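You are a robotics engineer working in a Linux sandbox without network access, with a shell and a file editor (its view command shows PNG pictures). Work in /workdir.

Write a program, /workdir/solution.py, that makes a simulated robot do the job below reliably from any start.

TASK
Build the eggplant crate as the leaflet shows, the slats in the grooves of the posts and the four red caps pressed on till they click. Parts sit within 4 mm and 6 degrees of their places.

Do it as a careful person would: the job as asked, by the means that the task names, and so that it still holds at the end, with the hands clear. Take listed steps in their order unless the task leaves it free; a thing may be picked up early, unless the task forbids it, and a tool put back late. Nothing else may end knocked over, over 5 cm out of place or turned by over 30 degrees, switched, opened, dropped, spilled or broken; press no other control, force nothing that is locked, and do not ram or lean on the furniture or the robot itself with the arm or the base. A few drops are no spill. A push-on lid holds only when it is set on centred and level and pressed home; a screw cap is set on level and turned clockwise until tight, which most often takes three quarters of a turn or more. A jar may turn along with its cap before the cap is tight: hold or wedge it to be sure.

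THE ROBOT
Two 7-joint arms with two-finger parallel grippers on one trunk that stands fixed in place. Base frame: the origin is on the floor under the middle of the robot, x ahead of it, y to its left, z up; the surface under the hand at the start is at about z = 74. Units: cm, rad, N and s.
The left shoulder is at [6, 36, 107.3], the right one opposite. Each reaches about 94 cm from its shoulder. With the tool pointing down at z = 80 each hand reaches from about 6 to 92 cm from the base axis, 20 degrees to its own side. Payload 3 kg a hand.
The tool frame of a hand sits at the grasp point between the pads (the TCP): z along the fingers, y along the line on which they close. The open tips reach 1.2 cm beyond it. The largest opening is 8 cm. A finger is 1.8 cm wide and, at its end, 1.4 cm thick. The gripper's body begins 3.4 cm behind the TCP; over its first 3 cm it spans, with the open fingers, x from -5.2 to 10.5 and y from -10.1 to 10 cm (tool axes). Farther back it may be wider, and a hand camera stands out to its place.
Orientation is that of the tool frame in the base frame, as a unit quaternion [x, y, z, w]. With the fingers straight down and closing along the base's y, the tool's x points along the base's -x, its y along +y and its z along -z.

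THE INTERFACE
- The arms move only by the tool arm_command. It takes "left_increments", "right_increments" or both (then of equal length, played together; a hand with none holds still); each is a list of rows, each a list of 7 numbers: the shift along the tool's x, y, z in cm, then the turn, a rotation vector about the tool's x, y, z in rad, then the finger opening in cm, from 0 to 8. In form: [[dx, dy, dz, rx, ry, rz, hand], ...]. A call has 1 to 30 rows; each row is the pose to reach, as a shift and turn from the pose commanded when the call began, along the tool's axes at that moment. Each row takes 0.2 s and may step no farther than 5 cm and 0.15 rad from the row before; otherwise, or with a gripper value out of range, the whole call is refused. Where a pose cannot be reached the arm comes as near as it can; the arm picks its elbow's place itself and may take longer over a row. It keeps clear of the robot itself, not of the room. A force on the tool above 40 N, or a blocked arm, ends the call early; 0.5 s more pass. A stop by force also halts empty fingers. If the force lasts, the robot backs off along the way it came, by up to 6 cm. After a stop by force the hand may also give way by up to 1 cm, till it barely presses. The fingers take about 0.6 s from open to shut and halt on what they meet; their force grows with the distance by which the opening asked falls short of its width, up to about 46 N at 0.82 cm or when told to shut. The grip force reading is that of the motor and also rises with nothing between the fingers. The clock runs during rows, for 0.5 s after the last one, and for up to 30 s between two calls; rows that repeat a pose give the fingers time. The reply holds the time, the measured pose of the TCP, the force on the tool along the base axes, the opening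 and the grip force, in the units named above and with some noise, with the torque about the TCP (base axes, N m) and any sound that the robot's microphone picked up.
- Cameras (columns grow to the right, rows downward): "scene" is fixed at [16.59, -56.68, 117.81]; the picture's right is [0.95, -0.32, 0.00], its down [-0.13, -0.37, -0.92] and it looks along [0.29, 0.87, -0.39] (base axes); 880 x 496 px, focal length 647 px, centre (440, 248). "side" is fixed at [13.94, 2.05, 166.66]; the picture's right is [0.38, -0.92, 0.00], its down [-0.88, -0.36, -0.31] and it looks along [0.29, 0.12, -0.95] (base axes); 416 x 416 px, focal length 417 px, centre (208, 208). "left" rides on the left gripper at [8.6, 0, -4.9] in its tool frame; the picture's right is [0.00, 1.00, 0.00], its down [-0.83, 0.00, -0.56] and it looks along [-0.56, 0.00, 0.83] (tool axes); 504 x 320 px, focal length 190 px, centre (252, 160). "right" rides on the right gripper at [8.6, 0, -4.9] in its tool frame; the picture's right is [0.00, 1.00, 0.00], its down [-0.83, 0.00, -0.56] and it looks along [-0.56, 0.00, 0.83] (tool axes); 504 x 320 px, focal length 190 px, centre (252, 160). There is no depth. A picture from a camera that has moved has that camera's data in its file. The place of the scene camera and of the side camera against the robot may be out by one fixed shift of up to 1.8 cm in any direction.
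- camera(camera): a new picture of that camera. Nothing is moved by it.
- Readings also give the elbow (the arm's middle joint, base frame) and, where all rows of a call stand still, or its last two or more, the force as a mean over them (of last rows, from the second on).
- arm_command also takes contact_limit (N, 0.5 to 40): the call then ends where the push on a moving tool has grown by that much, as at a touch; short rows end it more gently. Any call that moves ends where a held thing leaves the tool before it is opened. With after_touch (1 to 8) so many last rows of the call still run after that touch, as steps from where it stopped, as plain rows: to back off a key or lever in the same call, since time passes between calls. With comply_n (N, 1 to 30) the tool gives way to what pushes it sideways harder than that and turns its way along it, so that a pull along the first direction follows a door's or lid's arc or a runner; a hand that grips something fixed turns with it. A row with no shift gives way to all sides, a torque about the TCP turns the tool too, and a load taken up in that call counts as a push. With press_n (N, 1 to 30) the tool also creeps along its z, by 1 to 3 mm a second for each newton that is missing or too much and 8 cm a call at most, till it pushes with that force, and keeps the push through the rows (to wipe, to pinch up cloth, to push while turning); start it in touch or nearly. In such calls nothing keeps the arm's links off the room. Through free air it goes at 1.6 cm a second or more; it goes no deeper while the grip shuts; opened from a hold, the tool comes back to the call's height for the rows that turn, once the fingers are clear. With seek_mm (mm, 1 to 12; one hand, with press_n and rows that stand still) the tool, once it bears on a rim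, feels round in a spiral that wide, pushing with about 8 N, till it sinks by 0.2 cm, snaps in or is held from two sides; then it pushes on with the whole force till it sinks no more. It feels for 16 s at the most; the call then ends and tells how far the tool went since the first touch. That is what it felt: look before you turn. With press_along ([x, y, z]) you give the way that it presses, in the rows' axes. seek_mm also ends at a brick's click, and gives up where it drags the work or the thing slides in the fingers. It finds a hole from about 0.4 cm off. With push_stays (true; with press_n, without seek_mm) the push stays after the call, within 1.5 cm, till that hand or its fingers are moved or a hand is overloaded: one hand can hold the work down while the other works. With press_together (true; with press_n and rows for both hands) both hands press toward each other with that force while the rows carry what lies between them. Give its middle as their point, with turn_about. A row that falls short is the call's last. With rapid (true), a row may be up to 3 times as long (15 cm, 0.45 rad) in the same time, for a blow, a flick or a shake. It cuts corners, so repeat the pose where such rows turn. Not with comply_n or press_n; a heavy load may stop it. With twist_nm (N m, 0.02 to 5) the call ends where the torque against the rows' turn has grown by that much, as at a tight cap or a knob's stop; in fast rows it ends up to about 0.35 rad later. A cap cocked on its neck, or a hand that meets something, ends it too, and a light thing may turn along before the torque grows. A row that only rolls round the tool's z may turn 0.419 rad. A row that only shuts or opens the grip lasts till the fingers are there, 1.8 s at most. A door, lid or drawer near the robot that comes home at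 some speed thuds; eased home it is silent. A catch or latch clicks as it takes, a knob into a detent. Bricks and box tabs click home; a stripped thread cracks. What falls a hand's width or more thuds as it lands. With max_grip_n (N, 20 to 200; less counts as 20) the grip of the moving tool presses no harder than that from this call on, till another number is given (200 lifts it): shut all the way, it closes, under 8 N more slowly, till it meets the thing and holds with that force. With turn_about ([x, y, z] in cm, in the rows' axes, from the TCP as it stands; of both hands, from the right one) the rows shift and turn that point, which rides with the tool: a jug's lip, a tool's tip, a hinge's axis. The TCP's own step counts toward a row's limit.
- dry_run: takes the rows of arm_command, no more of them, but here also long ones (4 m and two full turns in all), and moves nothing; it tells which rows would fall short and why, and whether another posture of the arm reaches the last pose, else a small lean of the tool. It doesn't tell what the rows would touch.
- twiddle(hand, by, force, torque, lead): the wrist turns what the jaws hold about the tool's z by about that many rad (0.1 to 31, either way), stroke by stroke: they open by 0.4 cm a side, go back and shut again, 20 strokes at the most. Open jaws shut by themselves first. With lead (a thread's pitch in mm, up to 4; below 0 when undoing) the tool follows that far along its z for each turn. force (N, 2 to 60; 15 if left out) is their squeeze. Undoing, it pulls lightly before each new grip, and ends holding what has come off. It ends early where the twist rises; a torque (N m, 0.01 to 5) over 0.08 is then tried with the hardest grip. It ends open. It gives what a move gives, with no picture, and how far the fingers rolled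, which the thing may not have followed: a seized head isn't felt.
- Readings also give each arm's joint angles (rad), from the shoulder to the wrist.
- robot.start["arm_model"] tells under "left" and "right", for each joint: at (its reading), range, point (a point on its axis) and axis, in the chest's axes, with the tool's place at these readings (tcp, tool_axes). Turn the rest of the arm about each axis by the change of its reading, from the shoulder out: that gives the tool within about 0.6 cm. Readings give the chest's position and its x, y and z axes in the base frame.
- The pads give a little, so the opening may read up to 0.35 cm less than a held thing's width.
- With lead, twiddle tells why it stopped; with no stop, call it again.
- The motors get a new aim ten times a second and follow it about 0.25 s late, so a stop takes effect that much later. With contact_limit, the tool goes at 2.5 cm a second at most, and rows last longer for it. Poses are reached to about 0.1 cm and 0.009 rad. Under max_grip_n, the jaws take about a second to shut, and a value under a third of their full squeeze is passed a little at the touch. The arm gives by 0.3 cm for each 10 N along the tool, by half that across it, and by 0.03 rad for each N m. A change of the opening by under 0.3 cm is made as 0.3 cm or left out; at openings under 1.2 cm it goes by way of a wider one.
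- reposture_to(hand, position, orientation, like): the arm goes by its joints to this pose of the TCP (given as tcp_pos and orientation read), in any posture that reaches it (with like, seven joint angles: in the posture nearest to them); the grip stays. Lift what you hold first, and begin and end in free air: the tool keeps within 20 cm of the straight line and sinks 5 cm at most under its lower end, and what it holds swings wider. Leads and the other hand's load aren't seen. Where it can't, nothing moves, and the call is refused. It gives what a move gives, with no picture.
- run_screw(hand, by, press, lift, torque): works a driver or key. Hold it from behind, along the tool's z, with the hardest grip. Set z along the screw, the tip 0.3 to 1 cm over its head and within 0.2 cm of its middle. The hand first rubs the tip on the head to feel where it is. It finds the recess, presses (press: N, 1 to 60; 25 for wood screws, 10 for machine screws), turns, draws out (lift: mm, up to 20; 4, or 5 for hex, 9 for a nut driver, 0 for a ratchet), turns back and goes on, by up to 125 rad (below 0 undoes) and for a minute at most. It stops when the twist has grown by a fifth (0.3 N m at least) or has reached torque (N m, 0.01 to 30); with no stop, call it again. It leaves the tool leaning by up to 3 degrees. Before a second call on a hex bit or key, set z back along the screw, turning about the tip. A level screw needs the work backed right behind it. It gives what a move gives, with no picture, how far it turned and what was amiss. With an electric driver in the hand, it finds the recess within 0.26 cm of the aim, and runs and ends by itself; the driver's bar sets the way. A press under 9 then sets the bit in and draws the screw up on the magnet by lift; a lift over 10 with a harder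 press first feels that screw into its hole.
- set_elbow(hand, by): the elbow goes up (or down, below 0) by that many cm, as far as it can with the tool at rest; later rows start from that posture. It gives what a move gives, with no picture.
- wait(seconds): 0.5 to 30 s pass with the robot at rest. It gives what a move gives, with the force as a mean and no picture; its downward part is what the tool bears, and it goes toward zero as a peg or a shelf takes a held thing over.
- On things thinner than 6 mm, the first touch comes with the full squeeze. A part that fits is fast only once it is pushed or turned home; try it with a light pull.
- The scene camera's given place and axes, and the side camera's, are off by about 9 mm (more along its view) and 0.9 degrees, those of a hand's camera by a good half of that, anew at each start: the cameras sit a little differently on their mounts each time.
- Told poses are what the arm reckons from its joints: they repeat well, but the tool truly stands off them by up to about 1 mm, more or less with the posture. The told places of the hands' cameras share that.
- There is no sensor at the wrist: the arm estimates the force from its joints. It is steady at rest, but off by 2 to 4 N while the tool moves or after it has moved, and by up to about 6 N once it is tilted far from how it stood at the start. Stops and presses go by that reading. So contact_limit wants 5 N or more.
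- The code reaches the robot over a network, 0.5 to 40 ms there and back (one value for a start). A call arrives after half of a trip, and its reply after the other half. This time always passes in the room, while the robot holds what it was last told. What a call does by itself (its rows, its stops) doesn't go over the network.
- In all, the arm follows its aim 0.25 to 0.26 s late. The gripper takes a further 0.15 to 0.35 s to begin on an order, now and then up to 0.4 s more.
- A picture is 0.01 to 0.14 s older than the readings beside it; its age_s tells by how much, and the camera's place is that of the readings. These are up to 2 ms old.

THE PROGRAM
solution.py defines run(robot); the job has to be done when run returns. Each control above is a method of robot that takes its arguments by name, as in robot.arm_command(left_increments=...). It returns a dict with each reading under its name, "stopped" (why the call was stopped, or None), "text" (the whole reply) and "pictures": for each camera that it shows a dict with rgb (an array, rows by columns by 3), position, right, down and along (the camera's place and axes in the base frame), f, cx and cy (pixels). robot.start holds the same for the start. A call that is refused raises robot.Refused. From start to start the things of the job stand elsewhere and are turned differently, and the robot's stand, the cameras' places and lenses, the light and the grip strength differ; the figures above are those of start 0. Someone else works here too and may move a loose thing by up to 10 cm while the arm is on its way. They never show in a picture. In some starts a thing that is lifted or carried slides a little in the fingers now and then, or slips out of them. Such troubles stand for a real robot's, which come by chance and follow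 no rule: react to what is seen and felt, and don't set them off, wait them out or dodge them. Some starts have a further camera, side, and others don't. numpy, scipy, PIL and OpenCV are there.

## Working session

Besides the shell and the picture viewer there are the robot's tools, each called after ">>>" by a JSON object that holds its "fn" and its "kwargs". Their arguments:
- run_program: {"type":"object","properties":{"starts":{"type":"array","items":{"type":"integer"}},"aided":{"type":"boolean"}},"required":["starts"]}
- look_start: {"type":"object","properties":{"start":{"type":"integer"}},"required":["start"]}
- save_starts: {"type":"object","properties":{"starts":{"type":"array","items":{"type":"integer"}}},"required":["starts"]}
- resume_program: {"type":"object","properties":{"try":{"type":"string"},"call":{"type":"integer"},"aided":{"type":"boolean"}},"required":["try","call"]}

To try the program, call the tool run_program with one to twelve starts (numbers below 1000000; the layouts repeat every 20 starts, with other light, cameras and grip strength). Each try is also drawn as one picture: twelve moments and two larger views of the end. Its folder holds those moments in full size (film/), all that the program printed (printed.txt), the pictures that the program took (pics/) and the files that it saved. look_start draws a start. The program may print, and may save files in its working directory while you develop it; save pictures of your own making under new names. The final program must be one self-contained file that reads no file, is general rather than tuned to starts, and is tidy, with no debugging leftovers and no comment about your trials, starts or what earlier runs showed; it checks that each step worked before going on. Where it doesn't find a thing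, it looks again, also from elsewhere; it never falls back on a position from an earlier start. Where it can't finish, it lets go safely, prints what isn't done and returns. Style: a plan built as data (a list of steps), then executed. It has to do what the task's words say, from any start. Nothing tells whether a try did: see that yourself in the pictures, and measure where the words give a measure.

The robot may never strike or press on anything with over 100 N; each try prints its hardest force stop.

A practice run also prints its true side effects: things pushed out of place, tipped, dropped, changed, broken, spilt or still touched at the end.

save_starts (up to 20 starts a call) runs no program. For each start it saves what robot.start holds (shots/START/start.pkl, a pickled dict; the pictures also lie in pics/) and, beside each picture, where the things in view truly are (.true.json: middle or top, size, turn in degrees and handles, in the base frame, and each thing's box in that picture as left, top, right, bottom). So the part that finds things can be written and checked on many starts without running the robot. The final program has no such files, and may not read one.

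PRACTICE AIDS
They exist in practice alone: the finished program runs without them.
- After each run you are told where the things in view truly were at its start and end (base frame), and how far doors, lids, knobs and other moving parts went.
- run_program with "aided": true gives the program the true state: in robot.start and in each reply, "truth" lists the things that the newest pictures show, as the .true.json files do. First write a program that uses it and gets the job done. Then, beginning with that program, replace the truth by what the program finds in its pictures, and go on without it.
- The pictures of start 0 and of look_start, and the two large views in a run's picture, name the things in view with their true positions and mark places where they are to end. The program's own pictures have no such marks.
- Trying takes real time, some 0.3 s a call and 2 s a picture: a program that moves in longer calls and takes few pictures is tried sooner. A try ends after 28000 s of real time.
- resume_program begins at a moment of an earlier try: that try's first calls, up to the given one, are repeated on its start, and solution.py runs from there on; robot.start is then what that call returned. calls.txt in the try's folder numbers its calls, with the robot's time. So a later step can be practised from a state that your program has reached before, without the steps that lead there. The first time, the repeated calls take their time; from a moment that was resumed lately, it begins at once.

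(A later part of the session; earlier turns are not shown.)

```bash
cd /workdir && cat parts/a_geometry.py parts/b_kit.py
```

```text
"""Builds the eggplant crate: floor, posts, two rings of slats, divider, caps.

Lengths are in cm, angles in degrees unless a name says otherwise. A pose is a 4 x 4 matrix.
"""
import copy
import itertools
from collections import namedtuple
from contextlib import suppress
from functools import lru_cache

import cv2
import numpy as np
from scipy.ndimage import distance_transform_edt, gaussian_filter1d
from scipy.spatial import ConvexHull, cKDTree
from scipy.spatial.transform import Rotation


# ------------------------------------------------------------------ geometry

UP = np.array([0.0, 0.0, 1.0])
DOWN = np.diag([-1.0, 1.0, -1.0])
SIGNS = (-1, 1)


def unit(v):
    return v / (np.linalg.norm(v, axis=-1, keepdims=True) + 1e-12)


def frame(axes=np.eye(3), origin=(0, 0, 0)):
    T = np.eye(4)
    T[:3, :3], T[:3, 3] = axes, origin
    return T


def shift(x=0.0, y=0.0, z=0.0):
    return frame(origin=(x, y, z))


def turn(axis, degrees):
    return frame(Rotation.from_euler(axis, degrees, degrees=True).as_matrix())


def upright(x, y, z, yaw=0.0):
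    return shift(x, y, z) @ turn('z', yaw)


def inv(T):
    return np.linalg.inv(T)


def apply(T, points):
    return np.asarray(points, float) @ T[:3, :3].T + T[:3, 3]


def twist(v):
    return frame(Rotation.from_rotvec(v[3:]).as_matrix(), v[:3])


def untwist(T):
    return np.r_[T[:3, 3], Rotation.from_matrix(T[:3, :3]).as_rotvec()]


def yaw_of(T):
    return np.degrees(np.arctan2(T[1, 0], T[0, 0]))


def lean_of(T):
    return np.degrees(np.arccos(np.clip(T[2, 2], -1, 1)))


def wrap(degrees):
    return (degrees + 180) % 360 - 180


def apart(A, B):
    """How far two poses lie from each other: (cm, degrees)."""
    d = untwist(inv(A) @ B)
    return np.linalg.norm(d[:3]), np.degrees(np.linalg.norm(d[3:]))


def loft(*levels):
    """The corners of a convex piece given by rectangles (z, x0, x1, y0, y1)."""
    return np.array([(x, y, z) for z, x0, x1, y0, y1 in levels for x in (x0, x1) for y in (y0, y1)], float)


def box(x0, x1, y0, y1, z0, z1):
    return loft((z0, x0, x1, y0, y1), (z1, x0, x1, y0, y1))


def hull_planes(piece):
    planes = ConvexHull(piece).equations
    return planes[np.unique(planes.round(5) + 0.0, axis=0, return_index=True)[1]]


class Shape:
    """A union of convex pieces, with points along its outer edges."""

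    def __init__(self, pieces, spacing=0.25):
        self.pieces = [np.asarray(piece, float) for piece in pieces]
        self.faces = [hull_planes(piece) for piece in self.pieces]
        self.planes = np.vstack(self.faces)
        self.first = np.cumsum([0] + [len(planes) for planes in self.faces[:-1]])
        self.corners = np.vstack(self.pieces)
        self.middle = (self.corners.min(0) + self.corners.max(0)) / 2
        self.radius = np.linalg.norm(self.corners - self.middle, axis=1).max()
        rows = np.vstack([self._sample(number, *edge, spacing) for number, edge in enumerate(self._edges())])
        self.points, self.tangents, self.face_a, self.face_b = (rows[:, k:k + 3] for k in (0, 3, 6, 9))
        self.step, self.from_end, self.edge = rows[:, 12], rows[:, 13], rows[:, 14].astype(int)

    def _edges(self):
        for piece, planes in zip(self.pieces, self.faces):
            on = abs(piece @ planes[:, :3].T + planes[:, 3]) < 1e-4
            for a, b in itertools.combinations(range(len(planes)), 2):
                ends = piece[on[:, a] & on[:, b]]
                if len(ends) >= 2:
                    along = ends @ np.cross(planes[a, :3], planes[b, :3])
                    yield ends[along.argmin()], ends[along.argmax()], planes[a, :3], planes[b, :3]

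    def _sample(self, number, start, end, a, b, spacing):
        length, tangent = np.linalg.norm(end - start), unit(end - start)
        count = int(round(length / spacing))
        along = (np.arange(count) + 0.5) * length / max(count, 1)
        points = start + np.outer(along, tangent)
        free = np.maximum(*(self.depth(points + 0.02 * way) for way in (np.cross(a, tangent) + a, np.cross(tangent, b) + b))) <= 0
        same = np.tile(np.r_[tangent, a, b, length / max(count, 1)], (count, 1))
        return np.c_[points, same, np.minimum(along, length - along), np.full(count, number)][free]

    def depth(self, points):
        """How deep each point lies in the shape; below 0 outside it."""
        return -np.maximum.reduceat(points @ self.planes[:, :3].T + self.planes[:, 3], self.first, axis=1).min(1)

    def hides(self, eye, points, grown=-0.002):
        """Which of the points this shape covers when seen from eye, all in the shape's frame."""
        rays, to_middle = unit(points - eye), self.middle - eye
        near = to_middle @ to_middle - (rays @ to_middle) ** 2 < (self.radius + 0.3) ** 2
        hidden = np.zeros(len(points), bool)
        if near.any():
            rate = (points[near] - eye) @ self.planes[:, :3].T
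            t = -(self.planes[:, :3] @ eye + self.planes[:, 3] - grown) / np.where(rate == 0, 1e-12, rate)
            enter = np.maximum.reduceat(np.where(rate < 0, t, 0), self.first, axis=1)
            leave = np.minimum.reduceat(np.where(rate >= 0, t, 1), self.first, axis=1)
            hidden[near] = (np.maximum(enter, 0) < np.minimum(leave, 1)).any(1)
        return hidden


class Thing:
    """A shape at a pose in the base frame."""

    def __init__(self, kind, pose, shape=None):
        self.kind, self.pose, self.shape = kind, pose, shape or SHAPES[kind]

    @property
    def middle(self):
        return apply(self.pose, self.shape.middle)


# ------------------------------------------------------------------ the kit and the hand

TABLE = 74.0
TABLE_AREA = (20, -26), (95, 70)
DECK = 1.8                              # top of the crate's floor
CORNER = (9.5, 6.2)                     # the sockets, from the floor's middle
POST_HEIGHT, TENON, SLAT_HEIGHT, DIVIDER_HEIGHT, CAP_HEIGHT, CAP_DEPTH = 9.7, 1.5, 4.4, 8.2, 1.55, 0.8
LONG, SHORT = 17.8, 11.2
RACK_BED, RACK_PITCH = 0.8, 3.4


def floor_shape(socket=0.73):
    x, y = CORNER
    pieces = [box(-8.1, 8.1, -2.2, 2.2, 0, DECK)]
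    for a in SIGNS:
        pieces += [box(a * 8.1, a * 10.9, socket - y, y - socket, 0, DECK), box(-8.1, 8.1, a * 3.0, a * 7.4, 0, DECK),
                   box(a * 0.5, a * 1.23, -4.95, 4.95, DECK, 3.2)]
        for b in SIGNS:
            beside = b * (y - socket), b * (y + socket), 0, DECK
            pieces += [box(a * 8.1, a * 10.9, b * (y + socket), b * 7.6, 0, DECK),
                       box(a * 8.1, a * (x - socket), *beside), box(a * (x + socket), a * 10.9, *beside)]
    return Shape(pieces)


def post_shape(groove=0.4, tenon=0.665, bevel=0.12):
    """Origin in the middle of the shoulder; the grooves face +x and +y."""
    def lip(x0, x1, y0, y1):
        return loft((0, x0, x1, y0, y1), (POST_HEIGHT - 0.28, x0, x1, y0, y1),
                    (POST_HEIGHT, x0 + bevel, x1 - bevel, y0 + bevel, y1 - bevel))
    tip = tenon - bevel
    return Shape([box(-1.2, 0.5, -1.2, 0.5, 0, POST_HEIGHT),
                  lip(0.38, 1.2, -1.2, -groove), lip(-1.2, -groove, 0.38, 1.2), lip(groove, 1.2, groove, 1.2),
                  loft((0, -tenon, tenon, -tenon, tenon), (0.3 - TENON, -tenon, tenon, -tenon, tenon), (-TENON, -tip, tip, -tip, tip))])


def board(x0, x1, height, bevel=0.08):
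    whole, slim = (x0, x1, -0.35, 0.35), (x0 + bevel, x1 - bevel, bevel - 0.35, 0.35 - bevel)
    return loft((0, *slim), (0.3, *whole), (height - 0.3, *whole), (height, *slim))


def slat_shape(length):
    """Origin in the middle of the foot, x along the slat."""
    end = length / 2
    return Shape([box(1.6 - end, end - 1.6, -0.35, 0.35, 0.5, SLAT_HEIGHT - 0.5),
                  board(-end, 1.6 - end, SLAT_HEIGHT), board(end - 1.6, end, SLAT_HEIGHT)])


def cap_shape(outer=1.53, inner=1.25):
    """Origin in the middle of the socket's rim."""
    walls = [box(a * inner, a * outer, -outer, outer, 0, CAP_DEPTH) for a in SIGNS]
    walls += [box(-inner, inner, a * inner, a * outer, 0, CAP_DEPTH) for a in SIGNS]
    return Shape([box(-outer, outer, -outer, outer, CAP_DEPTH, CAP_HEIGHT), *walls], 0.15)


def rack_slots(count):
    return [RACK_PITCH * ((count - 1) / 2 - k) for k in range(count)]


def rack_shape(length, count):
    end, side = length / 2, RACK_PITCH * count / 2 - 0.1
    cuts = [side] + [y + d for y in rack_slots(count) for d in (0.5, -0.5)] + [-side]
    return Shape([box(-end - 0.35, end + 0.35, -side, side, 0, 0.62)] +
                 [box(a * (end - 1.3), a * (end - 0.3), y0, y1, 0.62, 2.07) for a in SIGNS for y0, y1 in zip(cuts[::2], cuts[1::2])])


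SHAPES = {
    'floor': floor_shape(),
    'post': post_shape(),
    'long slat': slat_shape(LONG),
    'short slat': slat_shape(SHORT),
    'divider': Shape([board(-5.67, 5.67, DIVIDER_HEIGHT, 0.06)]),
    'cap': cap_shape(),
    'post rack': Shape([box(-2.3, 2.3, -10.8, 10.8, 0, 1.95), box(-8.05, -2.3, -10.8, 10.8, 0, 0.4)]),
    'long rack': rack_shape(LONG, 4),
    'short rack': rack_shape(SHORT, 5),
    'leaflet': Shape([apply(shift(z=0.55) @ turn('y', 30), box(0, 0.15, -20.9, 20.9, 0, 30.3))], 0.5),
}

# The parts: how many there are, and what they look like.
KIT = {'long slat': (4, 'wood'), 'post': (4, 'wood'), 'short slat': (4, 'wood'), 'divider': (1, 'green'), 'cap': (4, 'red')}
QUARTERS = (0, 90, 180, 270)


def turns_of(kind, yaws, flips=(0,)):
    """Turns of a part about its middle."""
    middle = shift(*SHAPES[kind].middle)
    return [middle @ turn('z', yaw) @ turn('x', flip) @ inv(middle) for flip in flips for yaw in yaws]


# The turns that leave a part the same, and those that leave it nearly the same to look at.
ALIKE = {'post': [np.eye(4)], 'cap': turns_of('cap', QUARTERS),
         **{kind: turns_of(kind, (0, 180), (0, 180)) for kind in ('long slat', 'short slat', 'divider')}}
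MISTAKABLE = {'post': [shift(z=z) @ T for z in (0, -1.5, 1.5) for T in turns_of('post', QUARTERS, (0, 180))],
              'cap': turns_of('cap', (0, 90), QUARTERS),
              **{kind: [shift(x, 0, z) for x in (0, -1.5, 1.5) for z in (0, -0.5, 0.5)] for kind in ('long slat', 'short slat', 'divider')}}

# What each rack holds when it is full, and where.
RACKS = {
    'long rack': [('long slat', shift(0, y, RACK_BED)) for y in rack_slots(4)],
    'short rack': [(kind, shift(0, y, RACK_BED)) for kind, y in zip(['short slat'] * 4 + ['divider'], rack_slots(5))],
    'post rack': [('post', shift(0, y, 1.95)) for y in (8.1, 2.7, -2.7, -8.1)],
}

# The hand camera on its mount, in the tool frame.
MOUNT = frame(np.array([(0, 1, 0), (-0.8268, 0, -0.5625), (-0.5625, 0, 0.8268)]).T, (8.6, 0, -4.9))

HAND_BODY = [
    loft((-3.4, -1.7, 1.7, -9.4, 9.4), (-4.5, -2.0, 2.0, -10.3, 10.1), (-9.0, -3.2, 3.2, -10.3, 10.2), (-12.5, -3.2, 3.2, -9.5, 10.2)),
    box(-5.25, -2.0, -1.7, 1.7, -8.2, -4.5),                                            # box on its back
    np.array([(x, y, z) for x, z in ((9.25, -4.8), (11.1, -7.2), (9.2, -8.6), (7.4, -6.1)) for y in (-1.25, 1.25)]),    # camera
    np.array([(x, y, z) for x, z in ((2.5, -9.0), (8.0, -6.7), (8.4, -7.7), (2.9, -10.0)) for y in (-0.5, 0.5)]),       # its stalk
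    box(-6.0, 5.0, -9.3, 5.0, -16.0, -10.7), box(-6.0, 6.0, -6.0, 6.0, -27.0, -16.0),   # wrist
]


def finger_pieces(opening):
    half = opening / 2
    return [piece * (1, side, 1) for side in SIGNS for piece in (
        box(-0.9, 0.9, half, half + 1.4, -0.7, 1.2),
        loft((-0.6, -0.95, 0.95, half + 0.5, half + 1.45), (-2.3, -1.05, 1.05, half + 0.3, half + 2.55),
             (-3.5, -1.05, 1.05, half + 0.3, half + 2.55)))]


@lru_cache(maxsize=None)
def finger_shape(opening):
    return Shape(finger_pieces(opening), 1.0)


def pad_shape():
    """The dark pads of the open fingers as the hand's camera sees them, without their rounded inner edges."""
    shape = Shape([loft((-0.55, -0.9, 0.9, 4 * side, 4.87 * side), (0.96, -0.9, 0.9, 4 * side, 4.96 * side)) for side in SIGNS], 0.15)
    shape.step = shape.step * (abs(shape.points[:, 1]) > 4.25)
    return shape


@lru_cache(maxsize=None)
def hand_shape(opening):
    return Shape(HAND_BODY + finger_pieces(opening), 3.0)
```

```bash
cd /workdir && cat parts/c_vision.py parts/d_search.py
```

```text
# ------------------------------------------------------------------ seeing

PADS = Thing('pads', shift(z=1000), pad_shape())


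class Lens:
    """How a camera truly sits against its told place."""

    def __init__(self):
        self.error = np.eye(4)


class View:
    """A picture from a hand's camera."""

    def __init__(self, picture, lens, opening, other_hand=None):
        self.lens, self.slack = lens, np.eye(4)
        self.rgb = np.asarray(picture['rgb'], np.float32)
        self.soft = cv2.GaussianBlur(self.rgb, (0, 0), 0.7)
        self.focal, self.centre = picture['f'], np.array([picture['cx'], picture['cy']]) - 0.5
        self.limit = np.array(self.rgb.shape[1::-1]) - (4, 12)
        axes = Rotation.from_matrix(np.array([picture['right'], picture['down'], picture['along']], float).T).as_matrix()
        self.told = frame(axes, picture['position'])
        self.tool = self.told @ inv(MOUNT)
        self.fingers = Thing('fingers', self.tool, finger_shape(round(opening, 1)))
        self.hands = [self.fingers, other_hand] if other_hand else [self.fingers]

    @property
    def pose(self):
        return self.told @ self.lens.error @ self.slack

    def of_pads(self):
        """The same picture as a view of PADS alone."""
        view = copy.copy(self)
        view.told, view.slack, view.hands = PADS.pose @ MOUNT, np.eye(4), []
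        return view

    def project(self, points):
        q = apply(inv(self.pose), points)
        return self.centre + self.focal * q[..., :2] / np.maximum(q[..., 2:], 1e-3)

    def shows(self, pixels):
        return (pixels > 3).all(-1) & (pixels < self.limit).all(-1)

    def on_level(self, pixels, z):
        """Where the rays through these pixels meet the level plane at z."""
        flat = (np.asarray(pixels, float) - self.centre) / self.focal
        rays = np.concatenate([flat, np.ones_like(flat[..., :1])], -1) @ self.pose[:3, :3].T
        return self.pose[:3, 3] + rays * (z - self.pose[2, 3]) / np.minimum(rays[..., 2:], -1e-3)

    def mask(self, thing):
        """1 where the thing is in the picture."""
        mask = np.zeros(self.rgb.shape[:2], np.float32)
        for piece in thing.shape.pieces:
            corners = self.project(apply(thing.pose, piece)).clip(-4000, 4000).round().astype(np.int32)
            cv2.fillConvexPoly(mask, cv2.convexHull(corners), 1)
        return mask

    def covered(self, points, scenery):
        """Which of the points lie behind the hands or behind things of the scenery."""
        hidden = np.zeros(len(points), bool)
        for thing in [*self.hands, *scenery]:
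            back = inv(thing.pose)
            grown = 0.12 if thing in self.hands else -0.002
            hidden |= thing.shape.hides(apply(back, self.pose[:3, 3]), apply(back, points), grown)
        return hidden


def sample(image, pixels):
    grid = pixels.reshape(-1, pixels.shape[-2], 2).astype(np.float32)
    found = cv2.remap(image, grid, None, cv2.INTER_CUBIC, borderMode=cv2.BORDER_REPLICATE)
    return found.reshape(pixels.shape[:-1] + image.shape[2:])


class Edges:
    """The edges of a thing that a view should show, and the nearest edges that it does show."""

    def __init__(self, view, thing, scenery):
        self.view, self.thing, shape = view, thing, thing.shape
        to_camera = inv(view.pose) @ thing.pose
        to_eye = inv(to_camera)[:3, 3] - shape.points
        facing_a, facing_b = (to_eye * shape.face_a).sum(1), (to_eye * shape.face_b).sum(1)
        world, q = apply(thing.pose, shape.points), apply(to_camera, shape.points)
        pixels = view.project(world)
        index = np.flatnonzero((np.maximum(facing_a, facing_b) > 0) & (q[:, 2] > 1.5) & view.shows(pixels) & (world[:, 2] > TABLE - 1))
        index = index[~view.covered(world[index], {*scenery, thing})]
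        q, tangent = q[index], shape.tangents[index] @ to_camera[:3, :3].T
        along = view.focal * (tangent[:, :2] - q[:, :2] / q[:, 2:] * tangent[:, 2:]) / q[:, 2:]
        self.index, self.pixels, self.scale = index, pixels[index], np.linalg.norm(along, axis=1)
        self.normals = unit(along)[:, ::-1] * (-1, 1)
        self.outline = (facing_a * facing_b)[index] < 0
        self.length = shape.step[index] * self.scale
        self.offset = self.weight = self.strength = np.zeros(len(index))

    def slopes(self, reach):
        """Steps of half a pixel across the edges, and how steeply the colour changes at the inner ones."""
        across = np.arange(-reach - 1.5, reach + 1.51, 0.5)
        line = self.pixels[:, None] + across[:, None] * self.normals[:, None]
        along = (self.normals[:, ::-1] * (1, -1))[:, None]
        profile = sum(sample(self.view.soft, line + k * along) for k in (-1, 0, 1)) / 3
        return across, np.linalg.norm(profile[:, 2:] - profile[:, :-2], axis=2)

    def search(self, reach):
        """Looks across each edge, up to reach pixels far, for the likeliest step in colour."""
        if len(self.index) == 0:
            return self
        across, slope = self.slopes(reach)
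        peak = (slope[:, 1:-1] >= slope[:, :-2]) & (slope[:, 1:-1] > slope[:, 2:])
        merit = np.where(peak, np.minimum(slope[:, 1:-1], 25) * np.exp(-0.5 * (across[2:-2] / (0.6 * reach)) ** 2), 0)
        rows, best = np.arange(len(merit)), merit.argmax(1) + 1
        before, top, after = slope[rows, best - 1], slope[rows, best], slope[rows, best + 1]
        self.offset = across[best + 1] + 0.5 * np.clip(0.5 * (before - after) / np.minimum(before - 2 * top + after, -1e-6), -0.5, 0.5)
        self.strength = np.where(merit.max(1) > 0, top, 0)
        self.weight = np.minimum(self.length / 3, 1) * np.clip((self.strength - 3) / 10, 0, 1) * self.distinct()
        return self

    def distinct(self):
        """Less than 1 where an edge runs too near another one, or its own end, to be placed well."""
        shape, factor = self.thing.shape, np.ones(len(self.index))
        i, j = cKDTree(self.pixels).query_pairs(4.0, output_type='ndarray').T
        edge, gap = shape.edge[self.index], abs(((self.pixels[i] - self.pixels[j]) * self.normals[i]).sum(1))
        crowded = (edge[i] != edge[j]) & (abs((self.normals[i] * self.normals[j]).sum(1)) > 0.9) & (gap > 0.3) & (gap < 2.5)
        factor[np.r_[i[crowded], j[crowded]]] = 0.15
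        return np.where(shape.from_end[self.index] * self.scale < 1.5, 0.3, 1) * factor


def sweep(all_edges, far):
    """Shifts the edges together in the picture, by up to far pixels, to where they meet the most steps in colour."""
    all_edges = [edges for edges in all_edges if len(edges.index)]
    shifts = np.mgrid[-far:far + 1, -far:far + 1].reshape(2, -1).T
    merit = np.zeros(len(shifts))
    for edges in all_edges:
        slope = gaussian_filter1d(np.minimum(edges.slopes(int(1.5 * far))[1], 15), 2, axis=1)
        columns = np.round(2 * edges.normals @ shifts.T).astype(int) + slope.shape[1] // 2
        merit += edges.length @ np.take_along_axis(slope, columns, 1)
    best = shifts[(merit * (1 - 0.05 * (shifts ** 2).sum(1) / far ** 2)).argmax()]
    for edges in all_edges:
        edges.pixels = edges.pixels + best


def support(views, things, scenery, creases=False):
    """The share of the things' outline that the views bear out, and its length in pixels."""
    met = whole = 0.0
    for view, thing in itertools.product(views, things):
        edges = Edges(view, thing, scenery).search(2)
        length = edges.length * (edges.outline | creases)
        met += (length * np.clip((edges.strength - 2) / 4, 0, 1) * np.clip(1.6 - abs(edges.offset), 0, 1)).sum()
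        whole += length.sum()
    return met / max(whole, 1e-6), whole


class Group:
    """Things that are fitted as one rigid body. play: its likely shift (cm) and turn (rad) about the pivot."""

    def __init__(self, things, play, pivot=None):
        self.things, self.play = list(things), play
        self.pivot = self.origin = self.things[0].pose if pivot is None else pivot

    def move_to(self, pivot):
        change, self.pivot = pivot @ inv(self.pivot), pivot
        for thing in self.things:
            thing.pose = change @ thing.pose


STANDING = (2, 2, 0.02, 0.001, 0.001, 0.3)
LENS_PLAY = (0.5, 0.5, 0.5, 0.015, 0.015, 0.015)
ARM_PLAY = (0.04, 0.04, 0.04, 0.0007, 0.0007, 0.0007)
RIGID = (1e-6,) * 6


def fit(views, groups, scenery, reaches=(4, 3, 2, 2), lens=None, far=0):
    """Moves the groups, and the lens if one is given, till their edges lie on those in the views, at first up to far pixels off."""
    count = len(groups)
    slack_play = ARM_PLAY if len(views) > 1 else RIGID
    stiffness = np.concatenate([g.play for g in groups] + [LENS_PLAY if lens else RIGID] + [slack_play] * len(views)) ** -2.0
    scenery = {*scenery, *(thing for group in groups for thing in group.things)}
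    for round_, reach in enumerate(reaches):
        seen = []
        for (k, view), (i, group) in itertools.product(enumerate(views), enumerate(groups)):
            all_edges = [Edges(view, thing, scenery) for thing in group.things]
            if far and round_ < 2:
                sweep(all_edges, far)
            seen += [(k, i, edges.search(reach)) for edges in all_edges]
        for again in range(4):
            now = [inv(g.origin) @ g.pivot for g in groups] + [lens.error if lens else np.eye(4)] + [v.slack for v in views]
            normal, pull = np.diag(stiffness), -stiffness * np.concatenate([untwist(T) for T in now])
            for k, i, edges in seen:
                if len(edges.index) < 3:
                    continue
                view, n = edges.view, edges.normals
                p = apply(inv(groups[i].pivot) @ edges.thing.pose, edges.thing.shape.points[edges.index])
                to_camera = inv(view.pose) @ groups[i].pivot
                q = apply(to_camera, p)
                miss = ((edges.pixels - view.centre - view.focal * q[:, :2] / q[:, 2:]) * n).sum(1) + edges.offset
                by_point = view.focal / q[:, 2:] * np.c_[n, -(n * q[:, :2]).sum(1) / q[:, 2]]
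                by_shift, by_camera = by_point @ to_camera[:3, :3], -np.c_[by_point, np.cross(q, by_point)]
                slopes = np.c_[by_shift, np.cross(p, by_shift), by_camera, by_camera]
                weight = edges.weight / (1 + ((miss if again else edges.offset) / (0.2 * reach)) ** 2) ** 2
                columns = (6 * np.array([[i], [count], [count + 1 + k]]) + np.arange(6)).ravel()
                normal[np.ix_(columns, columns)] += slopes.T @ (slopes * weight[:, None])
                pull[columns] += slopes.T @ (weight * miss)
            steps = np.linalg.solve(normal, pull).reshape(-1, 6)
            for group, step in zip(groups, steps):
                group.move_to(group.pivot @ twist(step))
            if lens:
                lens.error = lens.error @ twist(steps[count])
            for view, step in zip(views, steps[count + 1:]):
                view.slack = view.slack @ twist(step)


def ramp(value, low, high):
    return np.clip((value - low) / (high - low), 0, 1)


def colours(view):
    """Per pixel, from 0 to 1, how much it looks like each of the materials."""
    light = np.log(view.soft + 10)
    bright, warm, green = light.mean(2), light[..., 0] - light[..., 2], light[..., 1] - light[..., ::2].mean(2)
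    table = ramp(warm, -0.05, -0.15) * ramp(green, 0.35, 0.25)
    bright = bright - np.median(bright[table > 0.5] if (table > 0.5).any() else bright)
    red = ramp(warm, 0.45, 0.6) * ramp(green, -0.08, -0.18)
    wood = ramp(warm, 0.05, 0.25) * ramp(green, 0.45, 0.3) * (1 - red)
    return {'table': table, 'red': red, 'wood': wood, 'pale': wood * ramp(bright, -0.8, 0.3), 'dark': wood * ramp(bright, 0.2, -0.2),
            'green': ramp(green, 0.3, 0.45) * ramp(warm, -0.35, -0.2), 'paper': ramp(bright, 0.1, 0.3) * ramp(abs(warm), 0.3, 0.2)}


def ring(x0, x1, y0, y1, width=1.2):
    return [(x0 - width, x0, y0, y1), (x1, x1 + width, y0, y1), (x0, x1, y0 - width, y0), (x0, x1, y1, y1 + width)]


def strips(length, places, width=0.7):
    return [(-length / 2, length / 2, y - width / 2, y + width / 2) for y in places]


def slat_rack_look(length, slots):
    top, between = RACK_BED + SLAT_HEIGHT - 0.4, [y + d for y in slots for d in (-1.0, 1.0)]
    beyond = [(a * (length / 2 + 0.4), a * (length / 2 + 1.6), y - 0.35, y + 0.35) for a in SIGNS for y in slots]
    return [('pale', top, 1.5, strips(length, slots)), ('pale', top, -1.0, strips(length, between)), ('pale', top, -0.5, beyond)]


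# How the things look from above: (material, height, weight, rectangles x0, x1, y0, y1).
LOOKS = {
    'floor': [('pale', DECK, 1.6, [(-10.9, 10.9, -7.6, 7.6)]), ('pale', DECK, -0.8, ring(-10.9, 10.9, -7.6, 7.6)),
              ('pale', DECK, -0.8, strips(16, (-2.6, 2.6), 0.5) +
               [(a * 9.0, a * 10.0, b * 5.7, b * 6.7) for a in SIGNS for b in SIGNS])],
    'long rack': slat_rack_look(LONG, rack_slots(4)),
    'short rack': slat_rack_look(SHORT, rack_slots(5)[:4]) + [('green', 7.5, 0.5, strips(SHORT, rack_slots(5)[4:]))],
    'post rack': [('dark', 0.5, 1, [(-8, 2.25, -10.7, 10.7)]), ('wood', 0.5, -1, ring(-8, 2.25, -10.7, 10.7)),
                  ('wood', 11.0, 0.5, strips(2.4, (8.1, 2.7, -2.7, -8.1), 2.4))],
    'leaflet': [('paper', 0.6, 1, [(0, 1.0, -20.9, 20.9)]), ('table', 0.6, 0.7, [(-1.2, -0.2, -20.9, 20.9)]),
                ('paper', 0.6, -0.3, [(0, 1.0, 21.2, 23), (0, 1.0, -23, -21.2)])],
}


class Overhead:
    """Views redrawn as seen from straight above, for searching the whole table."""
    CELL = 0.25

    def __init__(self, views, area=(15, 100, -30, 75)):
        self.views, self.colours, self.maps = views, [colours(view) for view in views], {}
        self.grid = np.dstack(np.meshgrid(np.arange(*area[:2], self.CELL), np.arange(*area[2:], self.CELL)))

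    def map(self, material, height):
        if (material, height) not in self.maps:
            points, total, count = np.dstack([self.grid, np.full(self.grid.shape[:2], TABLE + height)]), 0, 1e-6
            for view, colour in zip(self.views, self.colours):
                pixels = view.project(points)
                seen = view.shows(pixels) * (sample(view.mask(view.fingers), pixels) < 0.5)
                total, count = total + seen * sample(colour[material], pixels), count + seen
            self.maps[material, height] = (total / count).astype(np.float32)
        return self.maps[material, height]

    def wall(self, beyond):
        """The table's left edge, where the wall stands, as a line (normal x, normal y, distance) past y = beyond."""
        table, y, best = self.map('table', 0), self.grid[:, 0, 1], (0.0, np.array([0, 1.0, self.grid[-1, 0, 1]]))
        fall = np.maximum(np.roll(table, 2, axis=0) - np.roll(table, -2, axis=0), 0)[:, abs(self.grid[0, :, 0] - 60) < 22]
        for slope in np.arange(-0.2, 0.2, 0.005):
            shear = np.float32([[1, 0, 0], [-slope, 1, slope * fall.shape[1] / 2]])
            merit = cv2.warpAffine(fall, shear, fall.shape[::-1]).mean(1) * (y > beyond) * (y < y[-4])
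            if merit.max() > best[0]:
                near = merit * (abs(y - y[merit.argmax()]) < 0.8)
                best = merit.max(), np.array([-slope, 1, near @ y / near.sum() - slope * 60]) / np.hypot(slope, 1)
        return best[1]

    def search(self, look, allowed=True, count=3):
        """The likeliest places of a standing thing with this look, as (merit, pose)."""
        half = int(max(np.hypot(r[i], r[j]) for *_, rectangles in look for r in rectangles for i in (0, 1) for j in (2, 3)) / self.CELL) + 2
        kernels = {}
        for material, height, weight, rectangles in look:
            layer = np.zeros((2 * half + 1, 2 * half + 1), np.float32)
            for rectangle in rectangles:
                x0, x1, y0, y1 = np.round(np.array(rectangle) / self.CELL).astype(int) + half
                layer[min(y0, y1):max(y0, y1) + 1, min(x0, x1):max(x0, x1) + 1] = 1
            kernels[material, height] = kernels.get((material, height), 0) + weight * layer / layer.sum()
        best, best_yaw = np.full(self.grid.shape[:2], -1.0), np.zeros(self.grid.shape[:2])
        for yaw in range(0, 360, 3):
            turning = cv2.getRotationMatrix2D((half, half), -yaw, 1)
            merit = sum(cv2.filter2D(self.map(*key), -1, cv2.warpAffine(kernel, turning, kernel.shape), borderType=cv2.BORDER_CONSTANT)
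                        for key, kernel in kernels.items())
            best_yaw, best = np.where(merit > best, yaw, best_yaw), np.maximum(merit, best)
        best, found = np.where(allowed, best, -1), []
        for _ in range(count):
            cell = np.unravel_index(best.argmax(), best.shape)
            found.append((best[cell], upright(*self.grid[cell], TABLE, best_yaw[cell])))
            best[np.linalg.norm(self.grid - self.grid[cell], axis=2) < 2.5] = -1
        return found


# ------------------------------------------------------------------ finding loose parts

class Edgels:
    """The edges in a view that border on a material and that the scenery doesn't account for."""

    def __init__(self, view, scenery, material):
        self.view = view
        dx, dy = (cv2.Sobel(100 * np.log(view.soft + 20), cv2.CV_32F, k, 1 - k).astype(np.int16) for k in (1, 0))
        hands = sum(view.mask(hand) for hand in view.hands)
        wanted = cv2.dilate(colours(view)[material], np.ones((5, 5))) > 0.6 + cv2.dilate(hands, np.ones((9, 9)))
        y, x = np.nonzero(wanted & (cv2.Canny(dx, dy, 28, 45, L2gradient=True) > 0))
        slopes = np.stack([dx[y, x], dy[y, x]], axis=2).astype(float)
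        pixels, normals = np.c_[x, y].astype(float), unit(slopes[np.arange(len(x)), np.linalg.norm(slopes, axis=2).argmax(1)])
        loose = view.shows(pixels)
        for thing in scenery:
            edges = Edges(view, thing, scenery)
            if len(edges.index):
                near = cKDTree(edges.pixels).query(pixels, 4)[1].clip(0, len(edges.index) - 1)
                way, across = pixels[:, None] - edges.pixels[near], edges.normals[near]
                same = (abs((way * across).sum(2)) < 1.5) & (abs((normals[:, None] * across).sum(2)) > 0.85)
                loose &= ~(same & (np.linalg.norm(way, axis=2) < 2 + edges.length[near])).any(1)
        self.pixels, normals = pixels[loose], normals[loose]
        self.planes = unit(np.c_[normals, -(normals * (self.pixels - view.centre)).sum(1) / view.focal]) @ view.pose[:3, :3].T
        numbers = np.full(wanted.shape, -1)
        numbers[y[loose], x[loose]] = np.arange(loose.sum())
        gap, nearest = distance_transform_edt(numbers < 0, return_indices=True)
        self.closeness, self.nearest = np.exp(-0.5 * gap ** 2), numbers[tuple(nearest)]

    def meet(self, points):
        """How near each point is seen to an edge, from 0 to 1, and the normal of the plane through that edge and the eye."""
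        x, y = np.moveaxis(self.view.project(points).clip(0, self.view.limit).round().astype(int), -1, 0)
        return self.closeness[y, x], self.planes[self.nearest[y, x]]


def edge_cloud(views, scenery, material):
    """Points on unknown edges that several views agree on, and the way that the edge runs at each."""
    seen = [edgels for edgels in (Edgels(view, scenery, material) for view in views) if len(edgels.pixels)]
    heights, cloud = TABLE + np.arange(0, 15, 0.1)[:, None], [np.zeros((0, 6))]
    for edgels in seen:
        points = edgels.view.on_level(edgels.pixels[::1 + len(edgels.pixels) // 1500, None], heights)
        votes = sum(other.meet(points)[0] for other in seen)
        likely = votes > 3.2
        scatter = sum(w[:, None, None] * n[:, None] * n[..., None] for w, n in (other.meet(points[likely]) for other in seen))
        spread, axes = np.linalg.eigh(scatter)
        votes[likely] -= 12 * spread[:, 0] + 2 * (spread[:, 1] < 0.15)
        tangents = np.zeros_like(points)
        tangents[likely] = axes[..., 0]
        best = np.arange(len(points)), votes.argmax(1)
        cloud.append(np.c_[points[best], tangents[best]][votes[best] > 3.2])
    cloud = np.vstack(cloud)
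    leaflet = [thing for thing in scenery if thing.kind == 'leaflet']
    cloud = cloud[(depth_in(scenery, cloud[:, :3]) < -0.22) & ((depth_in(leaflet, cloud[:, :3]) < -0.7) | (cloud[:, 2] < TABLE + 0.8))]
    cloud = cloud[(cloud[:, :2] > TABLE_AREA[0]).all(1) & (cloud[:, :2] < TABLE_AREA[1]).all(1)]
    return cloud[np.unique(np.round(cloud[:, :3] / 0.25), axis=0, return_index=True)[1]]


def depth_in(things, points):
    """How deep each point lies in the things or in the table; below 0 outside them."""
    return np.max([TABLE - points[:, 2], *(thing.shape.depth(apply(inv(thing.pose), points)) for thing in things)], axis=0)


@lru_cache(maxsize=None)
def edge_field(kind):
    """Over a grid round the shape: its corner, and the nearest edge's tangent, scaled by how near that is."""
    shape = SHAPES[kind]
    corner = shape.corners.min(0) - 0.6
    grid = np.moveaxis(np.mgrid[tuple(slice(a, b, 0.1) for a, b in zip(corner, shape.corners.max(0) + 0.7))], 0, -1)
    nearest = cKDTree(shape.points).query(grid)[1]
    tangents = shape.tangents[nearest]
    way = grid - shape.points[nearest]
    gap = np.linalg.norm(way - tangents * (way * tangents).sum(-1, keepdims=True).clip(-0.15, 0.15), axis=-1, keepdims=True)
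    return corner, tangents * np.exp(-0.5 * (gap / 0.18) ** 2)


def poses_along(cloud, kind, scenery, count=10):
    """The poses of a part that lay its edges through the most points of the cloud."""
    shape, (corner, field) = SHAPES[kind], edge_field(kind)
    lengths = np.bincount(shape.edge, shape.step)[shape.edge]
    anchors = np.flatnonzero(lengths > 0.6 * lengths.max())[::2]
    rolls = Rotation.from_euler('z', np.arange(0, 360, 15)[:, None], degrees=True).as_matrix()
    turns = (axes_along(shape.tangents[anchors])[:, None] @ rolls).reshape(-1, 3, 3)
    origins = shape.points[anchors].repeat(len(rolls), 0)
    unused, found = np.ones(len(cloud), bool), []
    for _ in range(min(len(cloud), 12)):
        way = cloud[None, :, :3] - cloud[:, None, :3]
        in_line = (np.linalg.norm(np.cross(way, cloud[:, None, 3:]), axis=2) < 0.2 + 0.04 * np.linalg.norm(way, axis=2)) & unused
        in_line &= (abs(cloud[:, 3:] @ cloud[:, 3:].T) > 0.97) & (np.linalg.norm(way, axis=2) < shape.radius)
        run = in_line[in_line.sum(1).argmax()]
        if run.sum() < 4:
            break
        unused &= ~run
        middle = cloud[run, :3].mean(0)
        near = cloud[np.linalg.norm(cloud[:, :3] - middle, axis=1) < 2 * shape.radius]
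        near = near[::1 + len(near) // 250]
        axes = axes_along(np.linalg.svd(cloud[run, :3] - middle)[2][:1])[0]
        for sense in (axes, axes * (1, -1, -1)):
            back = turns @ sense.T
            cells = np.round(((near[:, :3] - middle) @ back.transpose(0, 2, 1) + origins[:, None] - corner) / 0.1).astype(int)
            tangents = field[tuple(np.moveaxis(cells.clip(0, np.subtract(field.shape[:3], 1)), -1, 0))]
            merit = (((near[:, 3:] @ back.transpose(0, 2, 1)) * tangents).sum(2) ** 2).sum(1)
            found += [(merit[k], shift(*middle) @ inv(frame(back[k], origins[k]))) for k in np.argsort(-merit)[:15]]
    poses = []
    for _, pose in sorted(found, key=lambda result: -result[0]):
        corners = apply(pose, shape.corners)
        new = all(cKDTree(apply(other, shape.corners)).query(corners)[0].max() > 0.6 for other in poses)
        if new and len(poses) < count and depth_in(scenery, apply(pose, shape.points[::4])).max() < 0.5:
            poses.append(pose)
    return poses


def axes_along(directions):
    """For each direction, axes whose z runs that way."""
    x = unit(np.cross(directions, np.eye(3)[abs(directions).argmin(1)]))
    return np.stack([x, np.cross(directions, x), directions], axis=2)
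```

```bash
cd /workdir && cat parts/e_arm.py
```

```text
# ------------------------------------------------------------------ room to move

def skin(pieces, spacing):
    """Points all over the surface of convex pieces."""
    points = []
    for piece in pieces:
        for a, b, c in piece[ConvexHull(piece).simplices]:
            n = int(np.linalg.norm([b - a, c - a, c - b], axis=1).max() / spacing * 1.5) + 1
            u, v = np.array([(i, j) for i in range(n + 1) for j in range(n + 1 - i)]).T / n
            points.append(a + np.outer(u, b - a) + np.outer(v, c - a))
    points = np.vstack(points)
    return np.vstack([*pieces, points[np.unique(np.round(points / spacing), axis=0, return_index=True)[1]]])


BODY_SKIN = np.vstack([skin(HAND_BODY[:4], 0.5), skin(HAND_BODY[4:], 1.2)])


@lru_cache(maxsize=None)
def hand_skin(opening):
    return np.vstack([BODY_SKIN, skin(finger_pieces(opening), 0.3)])


class Relief:
    """The heights of the table and of what stands on it, and the wall beside it."""
    CELL, ORIGIN, SIZE = 0.125, np.array([5.0, -55.0]), (880, 1080)

    def __init__(self, things, wall, level=TABLE):
        self.wall, self.widened = wall, {}
        self.heights = np.full(self.SIZE, level, np.float32)
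        for thing in things:
            for piece, planes in zip(thing.shape.pieces, thing.shape.faces):
                self.add(apply(thing.pose, piece), planes @ inv(thing.pose))

    def cells(self, points):
        return np.clip(np.round((points[:, :2] - self.ORIGIN) / self.CELL).astype(int), 0, np.subtract(self.SIZE, 1))

    def add(self, corners, planes):
        cells = self.cells(corners)
        low, high = cells.min(0), cells.max(0) + 1
        inside = np.zeros(high - low, np.uint8)
        cv2.fillConvexPoly(inside, cv2.convexHull((cells - low)[:, ::-1].astype(np.int32)), 1)
        x, y = (self.ORIGIN[k] + self.CELL * np.arange(low[k], high[k]) for k in (0, 1))
        top = np.full(inside.shape, corners[:, 2].max())
        for a, b, c, d in planes[planes[:, 2] > 0.45]:
            top = np.minimum(top, -(d + a * x[:, None] + b * y) / c)
        patch = self.heights[low[0]:high[0], low[1]:high[1]]
        np.maximum(patch, top * inside, out=patch, casting='unsafe')

    def rise(self, points, margin):
        """How far the points must rise to be over everything within the margin beside them; below 0 if they are."""
        if margin not in self.widened:
            size = 2 * int(round(margin / self.CELL)) + 1
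            self.widened[margin] = cv2.dilate(self.heights, cv2.getStructuringElement(cv2.MORPH_ELLIPSE, (size, size)))
        return (self.widened[margin][tuple(self.cells(points).T)] - points[:, 2]).max()

    def buries(self, thing):
        """Whether something lies on top of the thing."""
        own = cv2.erode(Relief([thing], self.wall).heights, np.ones((3, 3)))
        return ((own > TABLE) & (self.heights > own + 0.3)).sum() > 30

    def free_spots(self, radius, count=3):
        """Places on the table with this much room, far from all that is tall, where the left hand works with ease."""
        low, tall = (distance_transform_edt(self.heights[::4, ::4] < TABLE + z) * 4 * self.CELL for z in (0.1, 4))
        grid = self.ORIGIN + 4 * self.CELL * np.moveaxis(np.indices(low.shape), 0, -1)
        room = np.minimum.reduce([low, self.wall[2] - grid @ self.wall[:2], grid[..., 0] - 29, grid[..., 1] + 18])
        merit = np.minimum(room - radius, 3) + np.minimum(np.minimum(tall, self.wall[2] - grid @ self.wall[:2]), 13)
        merit -= 0.5 * np.maximum(abs(np.linalg.norm(grid - (6, 36), axis=2) - 52) - 14, 0) + 100 * (room < radius)
        for _ in range(count):
            spot = grid[np.unravel_index(merit.argmax(), merit.shape)]
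            if merit.max() > -10:
                yield spot
            merit[np.linalg.norm(grid - spot, axis=2) < 6] = -100

    def wall_gap(self, points):
        return (self.wall[2] - points[:, :2] @ self.wall[:2]).min()


# ------------------------------------------------------------------ the arms

class Trouble(Exception):
    """A step did not go as planned."""


def tool_pose(x, y, z, yaw=0.0, pitch=0.0, roll=0.0):
    """Fingers down; at yaw 0 they close along y, with the camera toward the robot. Pitch raises the camera's side."""
    return frame(Rotation.from_euler('ZYX', (yaw, pitch, roll), degrees=True).as_matrix() @ DOWN, (x, y, z))


def raised(T, by):
    return shift(z=by) @ T


def coordinates(T):
    """A tool's position, its turn about the upright, and its lean as a level rotation vector."""
    axis = np.cross(-UP, T[:3, 2])
    lean = unit(axis) * np.arctan2(np.linalg.norm(axis), -T[2, 2])
    return np.r_[T[:3, 3], yaw_of(Rotation.from_rotvec(-lean).as_matrix() @ T[:3, :3] @ DOWN), np.degrees(lean[:2])]


def pose_at(c):
    return frame(Rotation.from_rotvec((*c[4:], 0), degrees=True).as_matrix(), c[:3]) @ tool_pose(0, 0, 0, c[3])


def spaced(stops, step):
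    """Coordinates on straight lines through the stops, no more than step and 8 degrees apart."""
    moves = np.diff(stops, axis=0)
    rows = np.maximum(np.linalg.norm(moves[:, :3], axis=1) / step, (abs(moves[:, 3]) + np.linalg.norm(moves[:, 4:], axis=1)) / 8)
    rows = np.r_[0, np.cumsum(rows + 1e-6)]
    marks = np.linspace(0, rows[-1], int(rows[-1]) + 2)
    return np.array([np.interp(marks, rows, column) for column in np.transpose(stops)]).T


def line(start, goal, step=4.0):
    a, b = coordinates(start), coordinates(goal)
    b[3] = a[3] + wrap(b[3] - a[3])
    return [pose_at(c) for c in spaced([a, b], step)[1:]]


def arch(heights):
    """The lowest arch over a row of heights."""
    k = np.arange(len(heights))
    corners = sorted(i for i in ConvexHull(np.c_[[*k, 0, k[-1]], [*heights, 0, 0]]).vertices if i < len(k))
    return np.interp(k, corners, np.take(heights, corners))


class Chain:
    """An arm's joints, to foresee how they will follow the tool."""

    def __init__(self, start, side):
        model, chest = start['arm_model'][side], frame(np.transpose(start['chest axes']), start['chest position'])
        self.zero, (self.low, self.high) = np.array(model['at']), np.transpose(model['range'])
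        self.points, self.axes = apply(chest, model['point']), unit(model['axis'] @ chest[:3, :3].T)
        self.tool = chest @ frame(np.transpose(model['tool_axes']), model['tcp'])

    def stand(self, joints):
        """The tool's pose, the elbow's place, and how the tool shifts (m) and turns with each joint."""
        T, points, axes = np.eye(4), [], []
        for R, point, axis in zip(Rotation.from_rotvec(self.axes * (joints - self.zero)[:, None]).as_matrix(), self.points, self.axes):
            points.append(apply(T, point))
            axes.append(T[:3, :3] @ axis)
            T = T @ frame(R, point - R @ point)
        T = T @ self.tool
        return T, points[3], np.c_[np.cross(axes, T[:3, 3] - points) / 100, axes].T

    def reach(self, joints, goal):
        """The nearest joint angles that bring the tool to the goal."""
        for _ in range(2):
            T, _, slopes = self.stand(joints)
            miss = np.r_[(goal - T)[:3, 3] / 100, untwist(goal @ inv(T))[3:]]
            joints = joints + slopes.T @ np.linalg.solve(slopes @ slopes.T + 1e-5 * np.eye(6), miss)
        return joints

    def comfort(self, joints, wall):
        """1 or more in an easy posture, 0 near a joint's end, with the wrist straight, or with the elbow near the wall or the trunk."""
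        elbow = self.stand(joints)[1]
        return min((np.minimum(joints - self.low, self.high - joints).min() - 0.04) / 0.2, (joints[3] - 0.55) / 0.2,
                   (abs(joints[5]) - 0.08) / 0.2, (wall[2] - elbow[:2] @ wall[:2] - 12.2) / 3, (abs(elbow[1]) + max(elbow[0], 0) - 18) / 5)

    def least_comfort(self, joints, poses, wall):
        """The least comfort on the way through the poses, not counting the way out of an awkward start."""
        start, least = self.comfort(joints, wall), 1.0
        for T in poses:
            joints = self.reach(joints, T)
            now = self.comfort(joints, wall)
            start = max(start, min(now, 1.0))
            least = min(least, now if now < start - 0.1 or T is poses[-1] else 1.0)
            if least < 0:
                break
        return least

    def swings(self, joints):
        """Ways to swing the elbow with the tool at rest, as lists of postures, the shortest first."""
        tool, _, slopes = self.stand(joints)
        ways = {sign: ([joints], sign * np.linalg.svd(slopes)[2][-1]) for sign in SIGNS}
        yield []
        for count, sign in itertools.product(range(1, 9), SIGNS):
            postures, before = ways[sign]
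            way = np.linalg.svd(self.stand(postures[-1])[2])[2][-1]
            way = way * np.sign(way @ before)
            ways[sign] = postures + [self.reach(postures[-1] + 0.3 * way, tool)], way
            if count % 2 == 0 and (np.clip(ways[sign][0], self.low, self.high) == ways[sign][0]).all():
                yield ways[sign][0][1:]


class Arm:
    UPPER_ARM, FOREARM, WRIST_DROP, WRIST_OFFSET = 32.66, 39.28, 20.7, 8.8

    def __init__(self, robot, side):
        self.robot, self.side, self.sign = robot, side, 1 if side == 'left' else -1
        self.chain, self.lens = Chain(robot.start, side), Lens()
        self.load, self.hold, self.other = None, np.eye(4), None
        self.read(robot.start)
        self.aim, self.opening, self.heard, self.trail = self.pose, min(self.width, 8.0), '', []

    def read(self, reply):
        self.reply, self.width = reply, reply[self.side + '_grip_width']
        self.elbow, self.joints = np.array(reply[self.side + '_elbow']), np.array(reply[self.side + '_joint angles'])
        self.pose = frame(Rotation.from_quat(reply[self.side + '_orientation']).as_matrix(), reply[self.side + '_tcp_pos'])
        self.carry()
        if self.load and ('left the tool' in reply['text'] or self.width < 0.3):
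            lost, self.load, self.aim = self.load, None, self.pose
            raise Trouble(f'the {lost.kind} slipped out of the fingers')

    def carry(self):
        if self.load:
            self.load.pose = self.pose @ self.hold

    @property
    def hand(self):
        return Thing('hand', self.pose, hand_shape(round(self.width, 1)))

    def look(self):
        view = View(self.robot.camera(camera=self.side)['pictures'][self.side], self.lens, self.width, self.other.hand)
        self.pose = view.tool
        self.carry()
        return view

    def ease(self, T):
        """A quick guess at how well the arm gets to this pose with its elbow up: 1 with ease, 0 at its limit."""
        z = T[:3, 2]
        hub = T[:3, 3] - self.WRIST_DROP * z - self.chain.points[0]
        forearm = hub * (1, 1, 0)
        for _ in range(3):
            outward = unit(forearm - (forearm @ z) * z)
            wrist = hub - self.WRIST_OFFSET * outward
            reach, way = np.linalg.norm(wrist), unit(wrist)
            dip = np.arccos(np.clip((reach ** 2 + self.FOREARM ** 2 - self.UPPER_ARM ** 2) / (2 * reach * self.FOREARM), -1, 1)) + 0.21
            forearm = way * np.cos(dip) - unit(UP - way[2] * way) * np.sin(dip)
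        low, high = self.chain.low[6], self.chain.high[6]
        roll = self.sign * np.arctan2(-outward @ T[:3, 1], -outward @ T[:3, 0])
        spare = (high - low) / 2 - abs((roll - (low + high) / 2 + np.pi) % (2 * np.pi) - np.pi)
        return min((reach - 22.0) / 4, (70.5 - reach) / 4, (np.arccos(forearm @ z) - 0.2) / 0.3, (spare - 0.2) / 0.5, 1.0)

    def rows(self, poses):
        return {self.side + '_increments': [[*map(float, untwist(inv(self.aim) @ T)), float(self.opening)] for T in poses]}

    def allows(self, poses):
        """Whether the robot itself sees nothing against these poses."""
        return 'every row is in reach' in self.robot.dry_run(**self.rows(poses[::-1 - len(poses) // 30][::-1]))['text']

    def move(self, poses, opening=None, **options):
        """Goes through the poses. False if the arm stopped short."""
        self.opening, self.heard = self.opening if opening is None else opening, ''
        poses = list(poses) + [poses[-1]] * 2
        while poses:
            count = 28 if len(poses) > 30 else 30
            batch, poses = poses[:count], poses[count:]
            self.read(self.robot.arm_command(**self.rows(batch), **options))
            self.trail += [self.aim] + batch[:np.argmin([sum(apart(T, self.pose)) for T in batch])]
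            self.heard += ' '.join(text for text in self.reply['text'].splitlines() if text.startswith('heard'))
            distance, angle = apart(batch[-1], self.pose)
            short = self.reply['stopped'] or 'out of reach' in self.reply['text']
            self.aim = self.pose if short or (not poses and (distance > 0.3 or angle > 1.0)) else batch[-1]
            if short:
                return False
        return True

    def go(self, goal, step=4.0, **options):
        return self.move(line(self.aim, goal, step), **options)

    def retrace(self):
        """Goes back, with open fingers, to where its trail began."""
        stops = [self.aim] + self.trail[::-1]
        poses = [T for a, b in zip(stops, stops[1:]) if sum(apart(a, b)) > 0.01 for T in line(a, b, 4.5)]
        arrived = not poses or self.move(poses, 8)
        self.trail = [] if arrived else stops[:np.argmin([sum(apart(T, self.pose)) for T in stops]):-1]
        if not arrived:
            raise Trouble(f'the {self.side} hand stopped on its way back')

    def reposture(self, goal, joints):
        position, orientation = goal[:3, 3].tolist(), Rotation.from_matrix(goal[:3, :3]).as_quat().tolist()
        try:
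            self.read(self.robot.reposture_to(hand=self.side, position=position, orientation=orientation, like=joints.tolist()))
        except self.robot.Refused:
            raise Trouble(f'the {self.side} elbow cannot swing round') from None
        self.aim = self.pose

    def true_to(self, goal):
        """The pose to ask for so that the tool, lagging as it does now, ends at the goal."""
        return goal @ inv(self.pose) @ self.aim

    def grip(self, opening):
        self.move([self.aim] * 3, opening)

    def outline(self, opening):
        """Points on the hand and on its load, in the tool frame."""
        if self.load:
            return np.vstack([hand_skin(round(self.width, 1)), apply(self.hold, self.load.shape.points)])
        return hand_skin(round(max(opening, self.width), 1))

    def gap_to_other(self, poses, opening):
        """How near this hand comes to the other hand, or to its forearm, at these poses."""
        other, points = self.other, self.outline(opening)[::7]
        points = np.vstack([apply(T, points) for T in poses])
        hand = cKDTree(apply(other.pose, other.outline(other.width)[::3])).query(points, distance_upper_bound=6)[0]
        forearm = cKDTree(np.linspace(apply(other.pose, (0, 0, -self.WRIST_DROP)), other.elbow, 20)).query(points)[0]
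        return min(hand.min(), forearm.min() - 9)

    def paths(self, goal, ways):
        """Coordinates from here to the goal by each of the ways (lists of x, y), turning early or late and either way round."""
        a, b = coordinates(self.aim), coordinates(goal)
        angle = wrap(b[3] - a[3])
        for stops, (begin, end), by in itertools.product(ways, ((0, 1), (0.3, 1), (0, 0.6), (0.45, 0.55)), (angle, angle - 360 * np.sign(angle))):
            if self.chain.low[6] - 1.5 < self.joints[6] + self.sign * np.radians(by) < self.chain.high[6] + 1.5:
                corners = np.array([a[:2], *stops, b[:2]])
                along = np.r_[0, np.cumsum(np.linalg.norm(np.diff(corners, axis=0), axis=1) + 1e-3)]
                marks = np.union1d(along / along[-1], (begin, end))
                places = [np.interp(marks * along[-1], along, column) for column in corners.T] + [a[2] + marks * (b[2] - a[2])]
                turns = a[3:] + np.outer(ramp(marks, begin, end), np.r_[by, b[4:] - a[4:]])
                yield spaced(np.c_[np.transpose(places), turns], 1.5)

    def route(self, goal, relief, opening, cruise=TABLE, ways=(), onward=0.0):
        """A way to the goal, just over everything, from which the arm can go on downward: (lift, elbow swing, poses) or None."""
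        points, step = self.outline(opening), 2.0 if self.load else 3.5
        gap = min(1.0, *(relief.wall_gap(apply(T, points)) - 0.1 for T in (self.aim, goal)))
        best = (0.0, None)
        for path in self.paths(goal, [*ways, [], [(48, 20 * self.sign)]]):
            outlines = [apply(pose_at(c), points) for c in path]
            if min(relief.wall_gap(outline) for outline in outlines) < gap:
                continue
            path[:, 2] = arch([max(cruise, c[2] + max(relief.rise(outline, 1.5) + 1.5, 0)) for c, outline in zip(path, outlines)])
            top, *poses = (pose_at(c) for c in spaced(path, step))
            lift = line(self.aim, top, step) + [top]
            poses += [poses[-1]] + line(poses[-1], goal, step)
            joints = self.joints
            for T in lift:
                joints = self.chain.reach(joints, T)
            for swing in self.chain.swings(joints):
                comfort = self.chain.least_comfort([joints, *swing][-1], poses + line(goal, raised(goal, -onward)), relief.wall)
                if comfort > best[0] and (swing or self.allows(lift + poses)):
                    best = comfort + 0.15, (lift, swing, poses)
                if best[0] > 0.75:
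                    break
            if best[0] > 0.4:
                break
        return best[1]

    def follow(self, route, opening=None):
        lift, swing, poses = route
        arrived = self.move(lift if swing else lift + poses, opening)
        if swing and arrived:
            for joints in swing:
                self.reposture(lift[-1], joints)
            arrived = self.move(lift[-1:] + poses)
        if not arrived:
            raise Trouble(f'the {self.side} hand stopped on its way')

    def travel(self, goal, relief, opening=None, **wishes):
        route = self.route(goal, relief, self.opening if opening is None else opening, **wishes)
        if route is None:
            raise Trouble(f'the {self.side} hand has no free way')
        self.follow(route, opening)
```

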